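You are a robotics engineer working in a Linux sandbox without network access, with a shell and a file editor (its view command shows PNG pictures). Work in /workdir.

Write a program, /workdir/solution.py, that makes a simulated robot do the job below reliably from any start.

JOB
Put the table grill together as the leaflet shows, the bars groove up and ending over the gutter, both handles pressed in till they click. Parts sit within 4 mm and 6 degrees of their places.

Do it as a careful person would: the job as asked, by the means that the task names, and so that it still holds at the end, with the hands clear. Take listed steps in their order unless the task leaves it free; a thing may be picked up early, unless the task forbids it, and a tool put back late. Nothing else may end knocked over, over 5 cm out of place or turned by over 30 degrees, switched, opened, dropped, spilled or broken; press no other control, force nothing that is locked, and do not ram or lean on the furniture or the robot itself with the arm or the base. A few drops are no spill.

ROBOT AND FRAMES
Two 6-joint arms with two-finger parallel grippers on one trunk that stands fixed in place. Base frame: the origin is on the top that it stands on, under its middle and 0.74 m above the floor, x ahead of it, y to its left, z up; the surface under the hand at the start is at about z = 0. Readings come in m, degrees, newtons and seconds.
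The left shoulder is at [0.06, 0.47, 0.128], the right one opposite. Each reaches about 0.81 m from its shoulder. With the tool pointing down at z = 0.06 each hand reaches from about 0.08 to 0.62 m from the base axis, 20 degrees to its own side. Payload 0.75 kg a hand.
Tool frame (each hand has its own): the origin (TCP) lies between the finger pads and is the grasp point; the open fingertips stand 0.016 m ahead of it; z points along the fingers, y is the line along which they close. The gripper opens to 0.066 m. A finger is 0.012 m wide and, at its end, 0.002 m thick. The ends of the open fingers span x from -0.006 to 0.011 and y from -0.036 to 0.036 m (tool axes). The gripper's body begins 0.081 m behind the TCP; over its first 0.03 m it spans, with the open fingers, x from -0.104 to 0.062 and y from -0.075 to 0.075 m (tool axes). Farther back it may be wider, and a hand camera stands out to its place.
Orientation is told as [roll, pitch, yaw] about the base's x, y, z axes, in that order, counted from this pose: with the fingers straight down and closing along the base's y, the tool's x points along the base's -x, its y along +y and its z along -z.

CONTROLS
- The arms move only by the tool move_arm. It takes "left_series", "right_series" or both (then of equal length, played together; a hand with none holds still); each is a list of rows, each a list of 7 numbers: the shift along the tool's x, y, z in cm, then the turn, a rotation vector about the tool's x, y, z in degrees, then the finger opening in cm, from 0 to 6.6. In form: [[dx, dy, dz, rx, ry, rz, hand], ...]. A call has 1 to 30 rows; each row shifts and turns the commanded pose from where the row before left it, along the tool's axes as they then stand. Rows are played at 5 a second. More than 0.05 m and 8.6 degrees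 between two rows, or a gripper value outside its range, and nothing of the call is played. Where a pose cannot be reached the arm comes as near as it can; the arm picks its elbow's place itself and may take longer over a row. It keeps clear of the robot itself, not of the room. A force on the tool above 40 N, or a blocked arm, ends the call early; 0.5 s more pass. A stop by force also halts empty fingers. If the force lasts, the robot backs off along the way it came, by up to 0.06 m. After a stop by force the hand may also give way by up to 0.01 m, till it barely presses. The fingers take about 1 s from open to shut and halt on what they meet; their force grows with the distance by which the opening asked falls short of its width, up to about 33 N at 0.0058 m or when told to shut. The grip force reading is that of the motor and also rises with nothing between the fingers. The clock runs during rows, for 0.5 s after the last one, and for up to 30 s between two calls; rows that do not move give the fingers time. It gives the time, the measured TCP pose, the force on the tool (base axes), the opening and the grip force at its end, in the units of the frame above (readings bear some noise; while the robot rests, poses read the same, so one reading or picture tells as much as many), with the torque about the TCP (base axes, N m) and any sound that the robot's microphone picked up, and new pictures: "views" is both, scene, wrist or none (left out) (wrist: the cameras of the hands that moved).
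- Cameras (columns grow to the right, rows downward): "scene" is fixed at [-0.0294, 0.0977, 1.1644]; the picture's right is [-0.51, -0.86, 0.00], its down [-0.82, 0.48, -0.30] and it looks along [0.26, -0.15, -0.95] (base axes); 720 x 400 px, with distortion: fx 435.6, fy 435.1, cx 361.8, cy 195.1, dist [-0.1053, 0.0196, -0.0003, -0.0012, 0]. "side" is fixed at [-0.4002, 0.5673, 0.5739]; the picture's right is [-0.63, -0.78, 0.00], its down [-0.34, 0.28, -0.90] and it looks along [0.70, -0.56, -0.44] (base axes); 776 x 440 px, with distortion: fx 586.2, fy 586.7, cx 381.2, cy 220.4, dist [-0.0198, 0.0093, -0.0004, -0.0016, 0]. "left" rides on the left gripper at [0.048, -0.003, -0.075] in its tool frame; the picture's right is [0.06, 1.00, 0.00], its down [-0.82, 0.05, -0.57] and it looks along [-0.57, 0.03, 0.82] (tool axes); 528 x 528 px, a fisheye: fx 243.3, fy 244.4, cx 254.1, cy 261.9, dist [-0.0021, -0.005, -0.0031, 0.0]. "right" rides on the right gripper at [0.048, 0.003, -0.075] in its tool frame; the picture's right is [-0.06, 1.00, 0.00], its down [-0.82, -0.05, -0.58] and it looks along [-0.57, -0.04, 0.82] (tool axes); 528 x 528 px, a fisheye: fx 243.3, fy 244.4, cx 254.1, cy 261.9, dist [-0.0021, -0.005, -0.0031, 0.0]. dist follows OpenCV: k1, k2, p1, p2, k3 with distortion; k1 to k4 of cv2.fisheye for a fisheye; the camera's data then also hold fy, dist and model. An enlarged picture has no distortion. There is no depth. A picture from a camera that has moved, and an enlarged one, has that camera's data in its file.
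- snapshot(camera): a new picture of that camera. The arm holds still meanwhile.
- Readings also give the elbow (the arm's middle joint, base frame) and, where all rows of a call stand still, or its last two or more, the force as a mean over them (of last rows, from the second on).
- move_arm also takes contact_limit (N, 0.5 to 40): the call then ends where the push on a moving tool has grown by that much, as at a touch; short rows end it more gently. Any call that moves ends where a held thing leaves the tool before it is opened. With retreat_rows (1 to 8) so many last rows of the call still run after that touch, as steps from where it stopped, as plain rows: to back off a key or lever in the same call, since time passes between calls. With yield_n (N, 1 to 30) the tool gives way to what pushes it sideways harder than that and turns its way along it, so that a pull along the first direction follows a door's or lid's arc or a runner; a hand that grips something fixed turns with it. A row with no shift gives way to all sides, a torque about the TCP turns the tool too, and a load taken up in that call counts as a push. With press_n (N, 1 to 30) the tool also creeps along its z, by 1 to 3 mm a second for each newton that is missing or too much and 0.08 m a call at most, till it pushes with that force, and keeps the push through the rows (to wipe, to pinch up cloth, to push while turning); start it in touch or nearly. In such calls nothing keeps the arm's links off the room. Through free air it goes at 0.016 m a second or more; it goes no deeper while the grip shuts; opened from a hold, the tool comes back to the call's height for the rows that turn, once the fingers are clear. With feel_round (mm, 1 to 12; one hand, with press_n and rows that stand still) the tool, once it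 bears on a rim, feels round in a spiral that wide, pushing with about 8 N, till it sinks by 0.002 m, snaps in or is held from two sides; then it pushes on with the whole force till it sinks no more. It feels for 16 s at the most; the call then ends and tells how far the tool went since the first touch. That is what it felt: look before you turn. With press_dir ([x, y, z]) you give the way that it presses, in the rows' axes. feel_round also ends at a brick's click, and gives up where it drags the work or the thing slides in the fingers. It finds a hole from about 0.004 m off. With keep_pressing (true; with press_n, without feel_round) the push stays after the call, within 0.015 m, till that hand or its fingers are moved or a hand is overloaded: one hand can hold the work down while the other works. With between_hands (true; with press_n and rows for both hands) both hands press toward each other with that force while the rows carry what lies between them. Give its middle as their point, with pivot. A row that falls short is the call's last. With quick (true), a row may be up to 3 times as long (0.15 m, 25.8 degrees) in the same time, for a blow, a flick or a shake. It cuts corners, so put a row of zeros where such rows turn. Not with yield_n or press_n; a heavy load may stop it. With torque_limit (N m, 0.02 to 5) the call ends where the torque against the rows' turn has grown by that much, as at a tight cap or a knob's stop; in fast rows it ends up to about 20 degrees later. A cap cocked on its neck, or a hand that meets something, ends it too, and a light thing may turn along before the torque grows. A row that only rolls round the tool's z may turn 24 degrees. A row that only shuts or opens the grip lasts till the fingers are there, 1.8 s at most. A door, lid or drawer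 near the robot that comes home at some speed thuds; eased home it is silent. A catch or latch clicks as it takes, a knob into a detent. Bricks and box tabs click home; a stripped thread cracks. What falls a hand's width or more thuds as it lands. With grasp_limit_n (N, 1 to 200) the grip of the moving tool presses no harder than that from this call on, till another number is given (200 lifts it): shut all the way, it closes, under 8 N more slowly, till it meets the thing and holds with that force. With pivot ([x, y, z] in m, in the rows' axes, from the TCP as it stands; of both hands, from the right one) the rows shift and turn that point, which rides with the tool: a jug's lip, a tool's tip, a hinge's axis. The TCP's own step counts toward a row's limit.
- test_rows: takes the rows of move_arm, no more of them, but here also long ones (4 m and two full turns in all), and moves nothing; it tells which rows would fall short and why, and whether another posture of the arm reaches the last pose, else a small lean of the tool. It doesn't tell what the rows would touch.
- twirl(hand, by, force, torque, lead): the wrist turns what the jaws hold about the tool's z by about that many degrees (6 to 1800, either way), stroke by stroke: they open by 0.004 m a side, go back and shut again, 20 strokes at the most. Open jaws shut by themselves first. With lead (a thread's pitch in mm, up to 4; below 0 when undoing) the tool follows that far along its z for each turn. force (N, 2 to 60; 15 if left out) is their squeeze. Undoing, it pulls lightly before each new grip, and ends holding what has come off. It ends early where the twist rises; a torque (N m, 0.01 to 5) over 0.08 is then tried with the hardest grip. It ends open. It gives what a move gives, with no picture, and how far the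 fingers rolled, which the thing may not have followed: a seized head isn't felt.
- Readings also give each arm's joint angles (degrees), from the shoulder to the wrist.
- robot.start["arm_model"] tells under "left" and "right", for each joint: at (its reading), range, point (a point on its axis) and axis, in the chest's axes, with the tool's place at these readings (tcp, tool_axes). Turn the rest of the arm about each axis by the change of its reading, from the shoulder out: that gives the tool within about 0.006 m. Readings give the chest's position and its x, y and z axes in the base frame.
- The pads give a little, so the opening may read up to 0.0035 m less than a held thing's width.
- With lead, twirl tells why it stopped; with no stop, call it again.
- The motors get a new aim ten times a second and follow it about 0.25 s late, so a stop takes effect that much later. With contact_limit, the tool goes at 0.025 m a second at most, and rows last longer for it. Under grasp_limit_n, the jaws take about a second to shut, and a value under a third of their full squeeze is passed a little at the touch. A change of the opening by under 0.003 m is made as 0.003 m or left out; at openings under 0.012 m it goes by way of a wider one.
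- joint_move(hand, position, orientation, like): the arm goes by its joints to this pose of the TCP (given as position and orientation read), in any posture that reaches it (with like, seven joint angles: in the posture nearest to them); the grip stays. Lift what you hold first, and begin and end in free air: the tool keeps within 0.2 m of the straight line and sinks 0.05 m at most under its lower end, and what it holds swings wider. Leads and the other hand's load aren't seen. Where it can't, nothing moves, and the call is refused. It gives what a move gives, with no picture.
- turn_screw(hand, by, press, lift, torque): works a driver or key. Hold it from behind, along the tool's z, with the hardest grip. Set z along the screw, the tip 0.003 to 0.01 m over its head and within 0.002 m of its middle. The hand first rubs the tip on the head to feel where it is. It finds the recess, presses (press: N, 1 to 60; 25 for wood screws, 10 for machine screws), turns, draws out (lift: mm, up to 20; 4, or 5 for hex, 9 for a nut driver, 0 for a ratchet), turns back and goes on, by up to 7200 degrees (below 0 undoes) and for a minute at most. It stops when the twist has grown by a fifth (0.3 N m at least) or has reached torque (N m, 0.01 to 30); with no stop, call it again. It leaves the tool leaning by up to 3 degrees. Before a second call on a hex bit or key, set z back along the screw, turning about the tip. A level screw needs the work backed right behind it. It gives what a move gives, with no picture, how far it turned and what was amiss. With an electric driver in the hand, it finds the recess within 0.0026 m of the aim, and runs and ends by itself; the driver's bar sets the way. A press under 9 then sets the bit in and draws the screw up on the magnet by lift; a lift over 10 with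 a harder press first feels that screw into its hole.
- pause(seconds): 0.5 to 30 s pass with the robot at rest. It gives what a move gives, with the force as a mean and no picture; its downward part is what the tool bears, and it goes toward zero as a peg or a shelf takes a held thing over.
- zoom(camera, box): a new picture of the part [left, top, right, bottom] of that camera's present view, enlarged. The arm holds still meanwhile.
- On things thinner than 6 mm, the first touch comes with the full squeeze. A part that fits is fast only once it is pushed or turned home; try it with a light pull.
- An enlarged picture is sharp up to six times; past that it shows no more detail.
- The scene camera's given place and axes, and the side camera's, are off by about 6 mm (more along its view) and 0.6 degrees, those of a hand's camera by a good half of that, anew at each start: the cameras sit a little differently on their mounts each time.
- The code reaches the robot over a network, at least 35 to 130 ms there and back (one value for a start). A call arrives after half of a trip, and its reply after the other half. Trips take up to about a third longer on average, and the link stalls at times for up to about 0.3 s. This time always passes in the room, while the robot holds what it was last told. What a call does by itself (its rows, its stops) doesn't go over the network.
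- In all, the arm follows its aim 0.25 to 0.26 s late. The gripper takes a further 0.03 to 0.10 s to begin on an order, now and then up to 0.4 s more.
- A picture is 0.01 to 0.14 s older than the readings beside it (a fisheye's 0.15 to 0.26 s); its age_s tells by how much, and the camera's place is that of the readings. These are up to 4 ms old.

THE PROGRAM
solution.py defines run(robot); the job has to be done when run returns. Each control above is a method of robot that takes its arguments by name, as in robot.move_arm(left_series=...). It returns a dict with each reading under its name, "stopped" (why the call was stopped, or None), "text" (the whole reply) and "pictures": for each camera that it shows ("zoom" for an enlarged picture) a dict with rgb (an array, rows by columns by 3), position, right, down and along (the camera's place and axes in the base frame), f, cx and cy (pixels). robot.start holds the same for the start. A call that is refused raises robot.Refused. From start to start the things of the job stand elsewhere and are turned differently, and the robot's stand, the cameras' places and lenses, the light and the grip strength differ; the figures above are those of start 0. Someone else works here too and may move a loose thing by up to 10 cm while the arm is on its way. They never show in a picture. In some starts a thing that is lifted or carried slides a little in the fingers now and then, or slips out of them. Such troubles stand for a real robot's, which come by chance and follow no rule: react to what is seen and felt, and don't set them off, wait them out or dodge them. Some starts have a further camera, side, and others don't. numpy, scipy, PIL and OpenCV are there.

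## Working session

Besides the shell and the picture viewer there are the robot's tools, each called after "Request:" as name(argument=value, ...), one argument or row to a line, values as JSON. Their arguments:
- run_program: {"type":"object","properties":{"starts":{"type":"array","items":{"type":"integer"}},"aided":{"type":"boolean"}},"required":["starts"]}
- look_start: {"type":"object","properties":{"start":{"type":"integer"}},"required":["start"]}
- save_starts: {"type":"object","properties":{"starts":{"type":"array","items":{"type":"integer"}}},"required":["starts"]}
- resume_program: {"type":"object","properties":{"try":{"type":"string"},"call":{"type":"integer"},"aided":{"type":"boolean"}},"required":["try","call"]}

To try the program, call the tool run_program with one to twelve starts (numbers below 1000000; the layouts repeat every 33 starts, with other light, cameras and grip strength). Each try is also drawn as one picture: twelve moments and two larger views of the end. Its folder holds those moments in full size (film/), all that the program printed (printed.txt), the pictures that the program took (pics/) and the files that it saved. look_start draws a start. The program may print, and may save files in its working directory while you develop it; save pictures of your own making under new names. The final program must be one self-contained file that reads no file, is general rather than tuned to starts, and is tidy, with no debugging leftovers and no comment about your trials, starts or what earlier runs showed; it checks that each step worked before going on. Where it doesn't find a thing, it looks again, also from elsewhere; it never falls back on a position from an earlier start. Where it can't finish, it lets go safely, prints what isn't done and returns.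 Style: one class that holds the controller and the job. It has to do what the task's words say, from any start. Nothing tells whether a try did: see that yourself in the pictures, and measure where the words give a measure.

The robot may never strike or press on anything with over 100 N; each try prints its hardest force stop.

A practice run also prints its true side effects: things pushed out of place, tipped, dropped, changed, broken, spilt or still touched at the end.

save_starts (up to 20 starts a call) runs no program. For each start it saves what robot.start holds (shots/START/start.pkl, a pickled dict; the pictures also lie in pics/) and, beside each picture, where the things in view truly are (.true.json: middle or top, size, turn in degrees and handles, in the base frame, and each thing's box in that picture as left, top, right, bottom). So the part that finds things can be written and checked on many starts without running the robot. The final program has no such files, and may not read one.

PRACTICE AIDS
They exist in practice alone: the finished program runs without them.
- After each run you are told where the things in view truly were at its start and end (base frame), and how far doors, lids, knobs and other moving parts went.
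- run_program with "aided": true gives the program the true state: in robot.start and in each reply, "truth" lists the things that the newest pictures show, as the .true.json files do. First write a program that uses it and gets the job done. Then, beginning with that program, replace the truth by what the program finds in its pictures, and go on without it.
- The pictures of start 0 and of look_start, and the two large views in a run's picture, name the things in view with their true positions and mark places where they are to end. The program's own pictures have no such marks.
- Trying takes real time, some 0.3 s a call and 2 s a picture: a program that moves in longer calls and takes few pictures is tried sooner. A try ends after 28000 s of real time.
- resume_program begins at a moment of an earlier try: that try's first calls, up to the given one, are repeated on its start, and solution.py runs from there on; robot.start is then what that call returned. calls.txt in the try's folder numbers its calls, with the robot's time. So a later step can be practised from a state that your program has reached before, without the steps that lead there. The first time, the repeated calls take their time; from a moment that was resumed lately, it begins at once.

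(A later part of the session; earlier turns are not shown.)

```bash
cd /workdir && cat src/b_parts.py src/e_steps.py && cat tools/dev_tail.py && cat /tmp/s_skip.py
```

```text
# ---------------------------------------------------------------- the grill's parts and their stands (mm)

NOTCHES = (-95, -57, -19, 19, 57, 95)
SIDES = (-1, 1)


def firebox_shape():
    """Its origin is on the table under the body's middle; the gutter's side is -y, the cup's end +x."""
    solids = tray(125, 80, (28, 92), 3, 4)
    solids += [box((-101, 101), (-9.3, 9.3), (32, 36)), prism(circle((96, -104), 22, 24), 2, (18, 28.7))]
    rings = [((96, -104), 18.6, 28.7)]
    for s in SIDES:
        solids += [box((s * 125, s * 143), (-40, 40), (64, 88)),
                   box((s * 101, s * 105), (-61.5, 61.5), (32, 38)),
                   box((-105, 105), (s * 61.5, s * 65.5), (32, 38)),
                   box((s * 42, s * 58), (-80, -117), (62.6, 65.7)),
                   box((s * 42, s * 58), (-114, -117), (65.7, 73.7)),
                   box((s * 42, s * 58), (-80, -85), (65.7, 73.7))]
        for t, top, floor in ((1, 101, 83), (-1, 96, 78)):
            rings.append(((s * 134, t * 28), 3.2, 88))
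            for u in SIDES:
                post = [(t * 55 + u * y, z) for y, z in ((2.5, 50), (6.5, 50), (6.5, top), (4.5, top), (2.5, top - 4))]
                solids.append(prism(post, 0, (s * 115, s * 122)))
            solids.append(box((s * 115, s * 122), (t * 52.5, t * 57.5), (floor - 6, floor)))
            hip = box((s * 100, s * 118), (t * 55, t * 73), (28,))
            solids.append(np.vstack([hip, hip + [s * 8, t * 8, -28]]))
    return make_shape(solids, rings)


def bar_shape():
    solids = []
    for s in SIDES:
        solids += [prism([(0, 0), (s * 12, 10.4), (s * 10.5, 11.3), (0, 2)], 0, (-95, 95)),
                   prism([(s * 12, 10.4), (s * 12, 18), (s * 10.5, 18), (s * 10.5, 11.3)], 0, (-95, 95))]
    return make_shape(solids)


def comb(half_length, height, depth, ends, chamfer=0):
    """A strip with six notches."""
    low = height - depth
    solids = [prism([(a, 0), (b, 0), (b, low), (b - 12.5, height), (a + 12.5, height), (a, low)], 1, ends)
              for a, b in zip(NOTCHES, NOTCHES[1:])]
    for s in SIDES:
        outline = [(95, 0), (half_length - chamfer, 0), (half_length, chamfer), (half_length, height),
                   (107.5, height), (95, low)]
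        solids.append(prism([(s * x, z) for x, z in outline], 1, ends))
    return solids


def handle_shape():
    """Its origin is the middle of the grip; the pegs point along -z."""
    solids = [np.vstack([prism(circle((0, 0), 9.2), 0, (-36.7, 36.7)), prism(circle((0, 0), 7), 0, (-40, 40))])]
    for s in SIDES:
        centre = (s * 28, 0)
        solids += [np.vstack([prism(circle(centre, 3, 16), 2, (-5, -58.8)), prism(circle(centre, 1.7, 16), 2, (-62.3,))]),
                   prism(circle(centre, 6, 16), 2, (-42.3, -38.3))]
    return make_shape(solids, step=7)


def rail_rack_shape():
    solids = [box((-100, 100), (-40, 40), (0, 5))]
    solids += [box((s * 72, s * 88), y, (5, 15.5)) for s in SIDES for y in ((-40, -27.8), (-22.2, 22.2), (27.8, 40))]
    return make_shape(solids)


SHAPES = {
    "firebox": firebox_shape(),
    "brick": make_shape([box((-100, 100), (-25, 25), (0, 20))], rounding=1.3),
    "pan": make_shape(tray(119.5, 45.5, (0, 19), 1.8, 1.8)),
    "cup": make_shape([prism(circle((0, 0), 18, 24), 2, (0, 34))], [((0, 0), 16.5, 34)]),
    "gutter": make_shape(tray(110, 13.3, (0, 18), 1.5, 1.5)),
    "rail": make_shape(comb(121, 30, 11.15, (-2, 2), 3)),
    "bar": bar_shape(),
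    "handle": handle_shape(),
    "rail rack": rail_rack_shape(),
    "bar rack": make_shape(comb(122, 21, 11.15, (-60, -50)) + comb(122, 21, 11.15, (50, 60))
                           + [box((-8, 8), (-50, 50), (0, 5))]),
    "block": make_shape([box((-45, 45), (-50, 50), (0, 24))],
                        [((s * 28, t * 33), 3.4, 24) for s in SIDES for t in SIDES]),
    "leaflet": make_shape([prism([(0, 0), (3, 0), (152, 257), (149, 257)], 1, (-215, 215))], step=20),
}
# ---------------------------------------------------------------- the leaflet's steps, and ways to hold the parts

def make_step(name, kind, place, slope=0.0, cant=0.0, mouth=8.0, yaw=0.0):
    """A part's seat in the firebox. It is let go canted about its lower edge; its guides begin `mouth` higher."""
    seat = pose(np.array(place) * MM) @ spin(x=slope) @ spin(z=yaw)
    edge = pose([0, -np.sign(cant) * SHAPES[kind].high[1], 0])
    return Record(name=name, kind=kind, seat=seat, loose=seat @ edge @ spin(x=cant) @ inv(edge), mouth=mouth * MM,
                  lead=np.sign(cant) * np.array([0, 2.5 * MM, 0]),
                  short=(13 if kind == "handle" else 2.2) * MM, hover=max(125 - place[2], mouth + 25) * MM)


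STEPS = ([make_step(f"brick {n}", "brick", (0, s * 35.5, 32), cant=s * 9, mouth=6) for n, s in enumerate(SIDES, 1)]
         + [make_step("ember pan", "pan", (0, 0, 52), mouth=49),
            make_step("grease cup", "cup", (96, -104, 22.8), mouth=6),
            make_step("gutter", "gutter", (0, -99.5, 65.7)),
            make_step("upper rail", "rail", (0, 55, 83), mouth=18),
            make_step("lower rail", "rail", (0, -55, 78), mouth=18)]
         + [make_step(f"bar {n}", "bar", (x, -8, 99), slope=2.6, yaw=90) for n, x in enumerate(NOTCHES, 1)]
         + [make_step(f"handle {n}", "handle", (s * 134, 0, 130.3), mouth=20, yaw=90) for n, s in enumerate(SIDES, 1)])

# Pinches across a part's length: y and z of the fingertips, the hand's roll about x, the width (mm), and a cost.
PINCHES = {
    "brick": [(0, 7, 0, 50, 0), (0, 9, 10, 50, 5), (0, 9, -10, 50, 5)] + [(s * 10, 10, -s * 90, 20, 1) for s in SIDES],
    "pan": [(s * 44.6, 5.5, 0, 1.8, 0) for s in SIDES],
    "cup": [(0, 14, 0, 36, 0)],
    "gutter": [(0, 5, 0, 26.6, 0), (0, 13, 180, 26.6, 0)] + [(s * 12.55, 5.5, 0, 1.5, 0.2) for s in SIDES]
              + [(-s * 4, 9, -s * 90, 18, 1) for s in SIDES],
    "rail": [(0, 9, 0, 4, 0), (0, 21, 180, 4, 0)] + [(-s * 2, 15, -s * 90, 30, 0) for s in SIDES],
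    "bar": [(0, 7.5, 0, 24, 0), (0, 21, 180, 24, 0.5)] + [(-s * 7.5, 7.7, -s * 49, 21.5, 4) for s in SIDES],
    "handle": [(6 * np.sin(r * DEG), -6 * np.cos(r * DEG), r, 18.4, (r / 90) ** 2 / 2) for r in range(-135, 136, 15)],
}
# Places along the part (mm), and the distance from its middle that costs one point.
SLIDES = {"brick": ((0, 10, 20), 10), "pan": ((0, 25, 50), 25), "cup": ((0,), 1), "gutter": ((0, 25, 50), 35),
          "rail": ((0, 38, 76), 45), "bar": ((0, 20, 40, 60), 35), "handle": ((0, 12, 28), 20)}


@functools.cache
def symmetries(kind):
    """Changes of a part's pose that leave it looking the same."""
    turns = [spin(z=z) for z in range(0, 360, 15 if kind == "cup" else 180)]
    if kind == "brick":
        turns += [pose([0, 0, 20 * MM]) @ spin(x=180) @ T for T in turns]
    return np.array(turns)


@functools.cache
def grasps_of(kind):
    """Tool poses in the part's frame at which a hand can close on it: a basic set, then its symmetric copies."""
    slides, scale = SLIDES[kind]
    slides = sorted({s * x for x in slides for s in SIDES})
    tilts = range(-40, 41, 20) if kind == "handle" else range(-50, 51, 10)
    yaws = (0, 20, 70, 90, 110, 160) if kind == "cup" else (0,)
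    rows = []
    for (y, z, roll, width, cost), x, tilt, yaw, flip in itertools.product(PINCHES[kind], slides, tilts, yaws, (0, 180)):
        back = 6 * abs(np.sin(tilt * DEG)) + 8 * np.cos(tilt * DEG)
        T = spin(z=yaw) @ pose(np.array([x, y, z]) * MM) @ spin(x=roll + 180) @ pose([0, 0, -back * MM])
        T = T @ spin(y=tilt) @ spin(z=flip) @ pose([0, 0, -8 * MM])
        rows.append((T, width * MM, cost + (x / scale) ** 2 + (tilt / 30) ** 2))
    T, width, cost = map(np.array, zip(*rows))
    fits = clearance(gripper_spheres(T, width + 0.01), [(SHAPES[kind], np.eye(4))], 0.005) > 2 * MM
    copies = len(symmetries(kind))
    return Record(T=(symmetries(kind)[:, None] @ T[fits]).reshape(-1, 4, 4), width=np.tile(width[fits], copies),
                  cost=np.tile(cost[fits], copies), basic=fits.sum(), copies=copies)


def crowding(kind, T, width, among):
    """The cost of closing a second hand at each of the grasps `among` while one holds the part at T."""
    grasps = grasps_of(kind)
    spheres = gripper_spheres(grasps.T[among], grasps.width[among] + 0.012)
    room = clearance(spheres, gripper_solids(T, width + 0.012), 0.015)
    return np.where(room > 0.006, (0.015 - room) / 0.005, np.inf)


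def middle_of(kind, T):
    return apply(T, (SHAPES[kind].low + SHAPES[kind].high) / 2)


def mismatch(kind, T, goal):
    """The distance and the angle by which a part lies off a goal, whichever way round."""
    angles = [norm(twist_between(T, G)[3:]) for G in goal @ symmetries(kind)]
    angle = np.arccos(min(T[:3, 2] @ goal[:3, 2], 1)) if kind == "cup" else min(angles)
    return norm(middle_of(kind, T) - middle_of(kind, goal)), angle


def rolled(kind, T, eye):
    """A part's pose, and its other rests about the same axis, which look much the same from a distant eye."""
    rolls = {"bar": (0, 41, -41, 90, -90), "gutter": (0, 90, -90), "rail": (0, 90, -90),
             "handle": (0, 45, -45, 66, -66, 85, -85, 108, -108)}.get(kind, ())
    mark = np.zeros(3) if kind == "handle" else middle_of(kind, np.eye(4))
    ray, poses = apply(T, mark) - eye, [T]
    for roll in rolls:
        R = level(T) @ rest_pose(kind, roll, 0)
        R = shifted(R, eye + ray * (apply(R, mark)[2] - eye[2]) / ray[2] - apply(R, mark))
        if mismatch(kind, R, T)[1] > 12 * DEG:
            poses.append(R)
    return poses


# ================= dev hooks (never in the final file)
import pickle, time, traceback, sys, os, base64, zlib
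np.set_printoptions(precision=1, suppress=True, linewidth=220)
_D = Record(calls=0, t0=time.time(), b=None, n=0, truth=[], sim=0, depth=0, log=[])
_KIND={'grill firebox':'firebox','fire brick':'brick','ember pan':'pan','grease cup':'cup','grease gutter':'gutter','notched rail':'rail','grooved grill bar':'bar','wooden grill handle':'handle'}
_NAME={id(v):k for k,v in SHAPES.items()}
_NAME.update({id(FINGER):'FINGER',id(PALM):'PALM',id(LINK):'LINK'});_D.dump=[];_D.pics=[]
_mv=make_view
def make_view(p):
    v=_mv(p);v.number=len(_D.pics);q=dict(p);q['rgb']=cv2.imencode('.jpg',np.asarray(p['rgb'])[...,::-1],[1,95])[1];_D.pics.append(q);return v
_print=print
_LOG=open('dev.txt','w')
def print(*a): _print('[%d]'%_D.calls+' '*_D.depth,*a,flush=True,file=_LOG)
class _Spy:
    def __init__(s,r): s.r=r;s.start=r.start;s.Refused=r.Refused
    def __getattr__(s,name):
        f=getattr(s.r,name)
        def g(**kw):
            r=f(**kw);_D.calls+=1;_D.sim=r.get('time',_D.sim);_D.last=r if 'left_ft_force' in r else getattr(_D,'last',0)
            if r.get('truth'): _D.truth=r['truth']
            odd=[l for l in r['text'].split('\n') if not l.startswith(('time','left','right','chest','stops so far')) and name in('move_arm','pause')]
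            if odd: print('  TEXT',odd)
            return r
        return g
def _draw(sight,shape,T):
    v=sight.view;im=np.ascontiguousarray((255*np.clip((v.image-16)/255.,0,1)**.65).astype(np.uint8))
    mid,half=seen_pieces(sight,shape,T);M=inv(sight.camera)
    for p,q in zip(project(v,apply(M,mid-.4*half)),project(v,apply(M,mid+.4*half))):
        cv2.line(im,tuple(np.round(p*16).astype(int)),tuple(np.round(q*16).astype(int)),(0,255,0),1,cv2.LINE_AA,4)
    return cv2.resize(im,(528,528)) if im.shape[:2]!=(528,528) else im
_fit=fit_pose
def fit_pose(sights,shape,T,cov,tries=48):
    r=_fit(sights,shape,T,cov,tries);who=sys._getframe(1).f_code.co_name;k=_NAME.get(id(shape))
    if who in('judge',): return r
    tw=twist_between(T,r.T);s=''
    fr=sys._getframe(1).f_locals;h=fr.get('hand') if who=='anchor' else None
    _D.dump.append(dict(who=who,call=_D.calls,kind=k,T=T,cov=cov,tries=tries,out=r.T,support=r.support,count=r.count,truth=_D.truth,
        hand=h and (h.name,h.q-h.offsets,h.load and h.load.kind,h.lag),
        sights=[(x.view.number,x.camera,x.doubt,[(_NAME[id(a)],b) for a,b in x.blockers]) for x in sights]))
    if k in _KIND.values() and _D.truth:
        c=[np.array(t['centre'])-middle_of(k,r.T) for t in _D.truth if _KIND.get(t['name'])==k]
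        if c: s='truth-fit %s'%(min(c,key=norm)*1000)
    line='fit %s/%s n=%d sup %.2f/%s firm %.2f cnt %d d %s %s %s'%(who,k,len(sights),r.support,'/'.join('%.2f'%e for e in r.each),firmness(r),r.count,tw[:3]*1000,tw[3:]/DEG,s)
    if who=='anchor':
        if VERBOSE>3 or (r.count>60 and r.support<.45 and VERBOSE): print(' ',line)
        return r
    if who=='inspect' and VERBOSE<4: return r
    _D.log.append((line,sights,shape,r.T,r.support,r.count))
    return r
def _flush():
    if not _D.log: return
    n=max(len(l[1]) for l in _D.log);last=[l for l in _D.log if len(l[1])==n]
    line,sights,shape,T,_,_=max(last,key=lambda l:(l[4]-.35)*l[5]**.5)
    if VERBOSE>3:
        for l in last: print(' ',l[0])
    else: print(' ',line,' others',[round(float(l[4]),2) for l in last] if len(last)>1 else '')
    cv2.imwrite('o%04d_%s.jpg'%(_D.calls,line.split()[1].replace('/','_')),np.hstack([_draw(s,shape,T) for s in sights[-3:]])[...,::-1]);_D.log=[]
def _wrap(name,show=None):
    f=getattr(GrillBuilder,name,None)
    if not f: return
    def g(self,*a,**kw):
        _flush()
        tag=' '.join(getattr(x,'name',None) or getattr(x,'kind','') for x in a if isinstance(x,Record))
        if show is None: print(name,tag);_D.depth+=1
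        try: r=f(self,*a,**kw)
        except Trouble as e:
            _flush()
            if not hasattr(e,'told'): e.told=1;print('TROUBLE',e,[x.name for x in traceback.extract_tb(sys.exc_info()[2]) if x.name!='g'])
            raise
        finally:
            if show is None: _D.depth-=1
        _flush()
        if show: s=show(self,r,*a);s and print(name,tag,s)
        return r
    setattr(GrillBuilder,name,g)
def _state(b):
    d={k:v for k,v in vars(b).items() if k not in('robot',)}
    d['furniture']=None
    for h in d['hands']: h.lens.image=None
    return pickle.dumps(d)
def _miss(s,r,h,T,*a):
    t=twist_between(T,s.tool(h));return VERBOSE>3 and '%s %s lag %s F %s'%(t[:3]*1000,t[3:]/DEG,h.lag/DEG,np.array(_D.last[h.name+'_ft_force']))
def _plan(s,p,thing,*a):
    G=grasps_of(thing.kind).T[p.grasp];return '%s cost %.1f at %s z %s'%(p.hand.name,p.cost,G[:3,3]*1000,np.round(G[:3,2],1))
def _saved(s,r,*a):
    open('state_%04d.pkl'%_D.calls,'wb').write(_state(s));return 'saved t=%.0f real %.0f'%(_D.sim,time.time()-_D.t0)
def _within(s,r,step,thing):
    t=min((twist_between(step.seat@S,inv(s.firebox.T)@thing.T) for S in symmetries(step.kind)),key=lambda t:norm(t[3:]));return 'off seat %s %s'%(t[:3]*1000,t[3:]/DEG)
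for _n in('pick','hand_over','install','put_down','take_stock','press_home','recover'): _wrap(_n)
for _n in('inspect','weigh_up','reach_for'): _wrap(_n,lambda *a:'')
_wrap('settle',_miss);_wrap('plan_pick',_plan);_wrap('verify',_within)
_wrap('sink',lambda s,r,h,T:'%.1f'%(r*1000));_wrap('close_on',lambda s,r,h,*a:'gap %.1f'%(h.gap*1000))
_wrap('calibrate',lambda s,r:'%s'%[(h.offsets/DEG) for h in s.hands]+_saved(s,r))
_wrap('build_in',_saved)
_play=GrillBuilder.play
def _play2(s,h,path,**kw):
    fr=sys._getframe(1)
    while fr and fr.f_code.co_name not in('lower','press_home'): fr=fr.f_back
    q0,l0=h.q.copy(),h.lag.copy()
    try: return _play(s,h,path,**kw)
    finally:
        if fr and 'T' in fr.f_locals:
            T=fr.f_locals['T'];A=s.firebox.T[:3,:3].T;t=twist_between(T,s.tool(h))
            want=twist_between(T,s.tool(h,path[-1])) if len(path) else t*0
            m='%s want %s at %s %s F %s'%(''.join(k[0] for k in kw),A@want[:3]*1000,A@t[:3]*1000,A@t[3:]/DEG,A@_D.last[h.name+'_ft_force'])
            if VERBOSE>3 and len(path): m+=' ask %s got %s lag %s'%((path[-1]-q0)/DEG,(h.q-q0)/DEG,h.lag/DEG)
            if VERBOSE>2 or kw.get('press_n') or (VERBOSE>1 and sys._getframe(3).f_code.co_name=='sink'): print(' ',m)
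GrillBuilder.play=_play2
def run(robot):
    spy=_Spy(robot)
    if RESUME:
        _D.calls=RESUME[0];b=GrillBuilder.__new__(GrillBuilder);vars(b).update(pickle.loads(zlib.decompress(base64.b64decode(RESUME[1]))));b.robot=spy;b.clicks=0
        b.furniture=[(POST,np.eye(4))]+[(FOOT,pose(h.arm.shoulder*[1,1,0])) for h in b.hands]
    else: b=GrillBuilder(spy)
    try: SCRIPT(b)
    except Exception: _flush();print(traceback.format_exc());_print('CRASH',traceback.format_exc()[-200:])
    pickle.dump((_D.dump,_D.pics,{k:v for k,v in robot.start.items() if k!='pictures'}),open('dump.pkl','wb'))
    print('END sim %.0f real %.0f'%(_D.sim,time.time()-_D.t0))
def SCRIPT(b):
    if not RESUME:
        b.take_stock();b.calibrate()
    for step in STEPS:
        if step.name in b.placed: continue
        for _ in range(3):
            try:
                b.build_in(step);break
            except Trouble as t:
                b.recover()
                if isinstance(t,Lost): b.take_stock()
        else: return
```

```bash
cd /workdir && cat src/a_geom.py
```

```text
import functools
import itertools
from types import SimpleNamespace as Record

import cv2
import numpy as np
from scipy.linalg import block_diag
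from scipy.spatial import ConvexHull
from scipy.spatial.transform import Rotation

MM = 1e-3
DEG = np.pi / 180
UP = np.array([0.0, 0.0, 1.0])
inv = np.linalg.inv
norm = np.linalg.norm


# ---------------------------------------------------------------- poses

def turn(vector):
    """Rotation matrix of a rotation vector."""
    return cv2.Rodrigues(np.asarray(vector, float))[0]


def turn_of(matrix):
    """Rotation vector of a rotation matrix."""
    return Rotation.from_matrix(matrix).as_rotvec()


def pose(position=(0, 0, 0), axes=np.eye(3)):
    T = np.eye(4)
    T[:3, :3], T[:3, 3] = axes, position
    return T


def spin(x=0.0, y=0.0, z=0.0):
    """Pose that only turns, by a rotation vector in degrees."""
    return pose(axes=turn(np.array([x, y, z]) * DEG))


def apply(T, points):
    return points @ T[:3, :3].T + T[:3, 3]


def nudged(T, twist):
    """T shifted by twist[:3] and turned about its own origin by twist[3:], both in outer axes."""
    return pose(T[:3, 3] + twist[:3], turn(twist[3:]) @ T[:3, :3])


def twist_between(A, B):
    """The twist with nudged(A, twist) == B."""
    return np.r_[B[:3, 3] - A[:3, 3], turn_of(B[:3, :3] @ A[:3, :3].T)]


def shifted(T, shift):
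    return pose(T[:3, 3] + shift, T[:3, :3])


def level(T):
    """The upright pose on the table under T whose x points the same way."""
    return pose([T[0, 3], T[1, 3], 0], turn(UP * np.arctan2(T[1, 0], T[0, 0])))


def spread(shift_mm, turn_deg, axes=np.eye(3)):
    """Covariance of a twist from its deviations along the given axes."""
    deviations = np.r_[np.ones(3) * shift_mm * MM, np.ones(3) * turn_deg * DEG]
    B = np.kron(np.eye(2), axes)
    return B @ np.diag(deviations ** 2) @ B.T


def lever(arm):
    """Matrix that carries a twist from one point to the point `arm` away from it."""
    L = np.eye(6)
    L[:3, 3:] = np.cross(np.eye(3), arm).T
    return L


# ---------------------------------------------------------------- shapes (given in mm)

def box(x, y, z):
    return np.array(list(itertools.product(x, y, z)), float)


def prism(outline, axis, ends):
    return np.array([np.insert(np.asarray(p, float), axis, e) for p in outline for e in ends])


def circle(centre, radius, sides=20):
    angles = np.arange(sides) * 2 * np.pi / sides
    return np.column_stack([np.cos(angles), np.sin(angles)]) * radius + centre


def tray(x, y, z, wall, floor):
    """Open box with half-lengths x and y."""
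    rise = (z[0] + floor, z[1])
    return ([box((-x, x), (-y, y), (z[0], rise[0]))]
            + [box((s * x, s * (x - wall)), (wall - y, y - wall), rise) for s in (-1, 1)]
            + [box((-x, x), (s * y, s * (y - wall)), rise) for s in (-1, 1)])


def depth_inside(shape, points):
    """How deep each point lies in the shape; negative outside."""
    heights = points @ shape.planes[:, :3].T + shape.planes[:, 3]
    return -np.maximum.reduceat(heights, shape.first, axis=-1).min(-1)


def make_shape(solids, rings=(), step=10.0, rounding=0.0):
    """Union of convex solids, with its edges cut into short pieces. Rings are drawn on its upward faces."""
    planes, first, pieces = [], [], []

    def add_edge(a, b, one, other):
        count = max(1, round(norm(b - a) / (step * MM)))
        for k in range(count):
            pieces.append([a + (b - a) * (k + 0.5) / count, (b - a) / count / 2, one, other])

    for corners in solids:
        hull = ConvexHull(corners * MM)
        first.append(sum(map(len, planes)))
        planes.append(np.unique(hull.equations.round(7), axis=0))
        for face, neighbours in enumerate(hull.neighbors):
            for k, other in enumerate(neighbours):
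                normals = hull.equations[[face, other], :3]
                if face < other and normals[0] @ normals[1] < 0.9999:
                    add_edge(*hull.points[np.delete(hull.simplices[face], k)], *normals)
    shape = Record(planes=np.vstack(planes), first=np.array(first), corners=np.vstack(solids) * MM,
                   solids=[corners * MM for corners in solids], rounding=rounding * MM)
    mid, half, one, other = np.array(pieces).transpose(1, 0, 2)
    across = np.cross(half / norm(half, axis=1)[:, None], one)
    angles = (np.arange(24) + 0.5) * np.pi / 12
    around = mid + 0.2 * MM * (np.cos(angles)[:, None, None] * one + np.sin(angles)[:, None, None] * across)
    filled = (depth_inside(shape, around) > 0).sum(0)
    smooth = (one * other).sum(1) > 0.9
    real = (filled < 21) & ((filled != 12) | smooth)
    real &= ~np.triu(norm(mid[:, None] - mid, axis=2) < 0.3 * MM, 1).any(0)
    pieces = [piece for piece, keep in zip(pieces, real) if keep]
    for centre, radius, height in rings:
        outline = np.insert(circle(centre, radius, 12 if radius > 8 else 8), 2, height, axis=1) * MM
        middle = outline.mean(0)
        for a, b in zip(outline, np.roll(outline, 1, 0)):
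            bulge = radius * MM / norm((a + b) / 2 - middle)
            pieces.append([middle + ((a + b) / 2 - middle) * (1 + 2 * bulge) / 3, (b - a) / 2, UP, UP])
    shape.mid, shape.half, shape.one, shape.other = np.array(pieces).transpose(1, 0, 2)
    bend = (shape.one * shape.other).sum(1)
    shape.smooth = (bend > 0.9) & (bend < 0.9999)
    shape.low, shape.high = shape.corners.min(0), shape.corners.max(0)
    return shape


def hidden_by(shape, eye, points):
    """Which points the shape hides from the eye (all in the shape's frame)."""
    hidden = np.zeros(len(points), bool)
    rays = points - eye
    with np.errstate(divide="ignore", invalid="ignore"):
        a, b = (shape.low - eye) / rays, (shape.high - eye) / rays
        enter, leave = np.minimum(a, b).max(1), np.maximum(a, b).min(1)
        near = np.flatnonzero((enter < leave) & (enter < 1) & (leave > 0))
        height = shape.planes[:, :3] @ eye + shape.planes[:, 3] + 0.15 * MM
        slope = rays[near] @ shape.planes[:, :3].T
        cross = -height / slope
    if len(near):
        enter = np.maximum.reduceat(np.where(slope < 0, cross, 0), shape.first, axis=1)
        leave = np.minimum.reduceat(np.where(slope >= 0, cross, 1), shape.first, axis=1)
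        hidden[near] = ((enter > 0) & (enter < np.minimum(leave, 1))).any(1)
    return hidden


# ---------------------------------------------------------------- pictures

def make_view(picture):
    """A picture, slightly smoothed, with its camera's nominal pose and lens."""
    u, _, vt = np.linalg.svd(np.column_stack([picture["right"], picture["down"], picture["along"]]))
    rgb = np.asarray(picture["rgb"], np.float32)
    return Record(image=cv2.GaussianBlur(rgb + 16, (0, 0), 0.6),
                  T=pose(picture["position"], u @ vt), f=np.array([picture["f"], picture.get("fy", picture["f"])]),
                  centre=np.array([picture["cx"], picture["cy"]]), dist=picture.get("dist"),
                  fisheye=picture.get("model") == "fisheye", size=np.array(rgb.shape[1::-1]))


def project(view, points):
    """Pixels of points given in the camera's frame."""
    xy, z = points[..., :2], points[..., 2:]
    if view.fisheye:
        r = norm(xy, axis=-1, keepdims=True) + 1e-12
        angle = np.minimum(np.arctan2(r, z), 1.6)
        xy = xy / r * angle * np.polyval([*view.dist[::-1], 1], angle ** 2)
    else:
        xy = xy / np.maximum(z, 1e-3)
        if view.dist is not None:
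            k1, k2, p1, p2, k3 = view.dist
            xy = np.clip(xy, -1.5, 1.5)
            r2 = (xy ** 2).sum(-1, keepdims=True)
            slant = np.array([p2, p1])
            xy = xy * (np.polyval([k3, k2, k1, 1], r2) + 2 * (xy @ slant)[..., None]) + slant * r2
    return xy * view.f + view.centre


def in_view(view, pixels, margin=4):
    inside = ((pixels > margin) & (pixels < view.size - 1 - margin)).all(-1)
    if view.fisheye:
        inside &= norm(pixels - view.centre, axis=-1) < view.size[0] / 2 - margin
    return inside


def sample(image, pixels):
    pixels = pixels.astype(np.float32)
    return cv2.remap(image, pixels[..., 0], pixels[..., 1], cv2.INTER_LINEAR, borderMode=cv2.BORDER_REPLICATE)


def visible_edges(view, camera, shape, T, blockers=()):
    """Indices of the shape's edge pieces that the camera sees; blockers are further (shape, pose) pairs."""
    eye = apply(inv(T), camera[:3, 3])
    rays = eye - shape.mid
    facing = (rays * shape.one).sum(1) > 0, (rays * shape.other).sum(1) > 0
    seen = np.where(shape.smooth, facing[0] ^ facing[1], facing[0] | facing[1])
    seen &= in_view(view, project(view, apply(inv(camera) @ T, shape.mid)))
    index = np.flatnonzero(seen)
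    for blocker, B in [(shape, T), *blockers]:
        into = inv(B) @ T
        ends = np.vstack([shape.mid[index] + k * shape.half[index] for k in (-0.7, 0.7)])
        hidden = hidden_by(blocker, apply(into, eye), apply(into, ends))
        index = index[~hidden.reshape(2, -1).any(0)]
    return index


def edge_motion(view, camera, mid, half, origin):
    """Where model pieces lie in the picture, and how they move across it with a twist of the model about origin."""
    into = inv(camera)
    centre = project(view, apply(into, mid))
    along = (project(view, apply(into, mid + half)) - project(view, apply(into, mid - half))) / 2
    length = norm(along, axis=1) + 1e-9
    normal = along[:, ::-1] * [1, -1] / length[:, None]
    push = np.column_stack([((project(view, apply(into, mid + e * 1e-5)) - centre) * normal).sum(1)
                            for e in np.eye(3)]) / 1e-5
    return centre, along, normal, np.hstack([push, np.cross(mid - origin, push)]), np.minimum(length / 4, 1)


def measure_edges(view, camera, mid, half, origin, covariance, most=5):
    """Offsets and strengths of picture edges across each model piece, as far out as the pose's covariance asks."""
    centre, along, normal, jacobian, weight = edge_motion(view, camera, mid, half, origin)
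    reach = np.clip(3 * np.sqrt(((jacobian @ covariance) * jacobian).sum(1)) + 2.5, 0, 70)
    steps = np.arange(-int(reach.max()) - 3, int(reach.max()) + 4)
    line = centre[:, None] + normal[:, None] * steps[:, None]
    profile = np.mean([sample(view.image, line + k * along[:, None]) for k in np.linspace(-0.8, 0.8, 7)], axis=0)
    rise = (profile[:, 2:] - profile[:, :-2]) / 2
    slope, contrast = norm(rise, axis=2), norm(rise / profile[:, 1:-1], axis=2)[:, 1:-1]
    before, here, after = slope[:, :-2], slope[:, 1:-1], slope[:, 2:]
    offsets = steps[2:-2] + 0.5 * (after - before) / np.maximum(2 * here - before - after, 1e-6)
    peak = (here >= before) & (here > after) & (np.abs(offsets) < reach[:, None]) & in_view(view, line[:, 2:-2], 2)
    strength = np.where(peak, contrast ** 2 / (contrast ** 2 + 0.03 ** 2), 0)
    order = np.argsort(-np.where(peak, contrast * np.exp(-(offsets / reach[:, None]) ** 2), 0), axis=1)[:, :most]
    strength = np.take_along_axis(strength, order, 1)
    offsets = np.where(strength > 0, np.take_along_axis(offsets, order, 1), 0)
    return Record(jacobian=jacobian, offsets=offsets, strength=strength, weight=weight)


def agree(found, twists, blur):
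    """For each twist and piece: how well a found edge lies under the piece, and that edge's offset."""
    miss = found.offsets - (twists @ found.jacobian.T)[..., None]
    fit = found.strength * np.exp(-0.5 * (miss / blur) ** 2)
    return fit.max(-1), (fit * found.offsets).sum(-1) / (fit.sum(-1) + 1e-12)


def solve_edges(found, mean, covariance, search, tries, rng):
    """The twist that lays most pieces on found edges, under a Gaussian prior; and its information matrix."""
    J, prior = found.jacobian, inv(covariance)
    width = max(np.sqrt(((J @ search) * J).sum(1).mean()), 0.8)
    twists = rng.multivariate_normal(np.zeros(len(mean)), search, 8 * tries, method="cholesky")
    twists[0] = 0
    blurs = np.geomspace(np.clip(width / 3, 0.9, 6), 0.7, 9)
    for k, blur in enumerate(blurs):
        fit, target = agree(found, twists, blur)
        merit = 0.6 * fit @ found.weight - 0.5 * (((twists - mean) @ prior) * (twists - mean)).sum(1)
        keep = np.argsort(-merit)[:tries if k < 6 else 4]
        trust = 0.6 * found.weight * fit[keep] / (fit[keep] + 0.3) / blur ** 2
        information = (trust[:, None] * J.T) @ J
        twists = np.linalg.solve(information + prior, ((trust * target[keep]) @ J + prior @ mean)[..., None])[..., 0]
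    return twists[0], information[0]


def seen_pieces(sight, shape, T):
    """Middles and half-lengths, in outer axes, of the shape's edge pieces that a sight takes in."""
    index = visible_edges(sight.view, sight.camera, shape, T, sight.blockers)
    mid, half, one, other = (v[index] for v in (shape.mid, shape.half, shape.one, shape.other))
    if shape.rounding:
        rays = apply(inv(T), sight.camera[:3, 3]) - mid
        outline = (((rays * one).sum(1) > 0) ^ ((rays * other).sum(1) > 0))[:, None]
        out = np.where(outline, np.cross(rays, half), one + other)
        out *= np.sign((out * (one + other)).sum(1, keepdims=True)) / norm(out, axis=1, keepdims=True)
        mid = mid + shape.rounding * (out - one - other)
    return apply(T, mid), half @ T[:3, :3].T


def fit_pose(sights, shape, T, covariance, tries=48):
    """Fits the shape's pose to sights, starting from T with this covariance.

    A sight holds a view, its camera's pose, the doubt in that pose (or None) and what blocks the view. Gives the
    pose, what the pictures tell about it, and the share of the pieces that lie on edges: in all and in each sight.
    """
    rng, blocks = np.random.default_rng(0), [covariance]
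    mixes = np.tile(np.eye(6, 6 + 6 * sum(sight.doubt is not None for sight in sights)), (len(sights), 1, 1))
    for sight, mix in zip(sights, mixes):
        if sight.doubt is not None:
            mix[:, 6 * len(blocks):6 * len(blocks) + 6] = np.eye(6)
            from_camera = lever((T - sight.camera)[:3, 3])
            blocks.append(from_camera @ sight.doubt @ from_camera.T)
    prior = search = block_diag(*blocks)
    state = np.zeros(len(prior))
    result = Record(T=T, information=np.zeros((6, 6)), support=0.0, each=np.zeros(len(sights)), count=0)
    for count in (tries, max(tries // 2, 1), 1):
        batches = []
        for number, (sight, mix) in enumerate(zip(sights, mixes)):
            apparent = nudged(T, mix @ state)
            mid, half = seen_pieces(sight, shape, apparent)
            if len(mid):
                batch = measure_edges(sight.view, sight.camera, mid, half, apparent[:3, 3], mix @ search @ mix.T)
                batch.jacobian, batch.sight = batch.jacobian @ mix, np.full(len(mid), number)
                batches.append(batch)
        if not batches:
            return result
        found = Record(**{name: np.concatenate([getattr(b, name) for b in batches]) for name in vars(batches[0])})
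        change, information = solve_edges(found, -state, prior, search, count, rng)
        state, search = state + change, inv(inv(prior) + information / 30)
        fit = agree(found, change, 0.9)[0]
        held, every = (np.bincount(found.sight, w, len(sights)) for w in (fit * found.weight, found.weight))
        result = Record(T=nudged(T, state[:6]), information=information[:6, :6], found=found, agreement=fit,
                        count=every.sum(), support=held.sum() / (every.sum() + 1e-9), each=(held + 1.5) / (every + 3))
    return result
```

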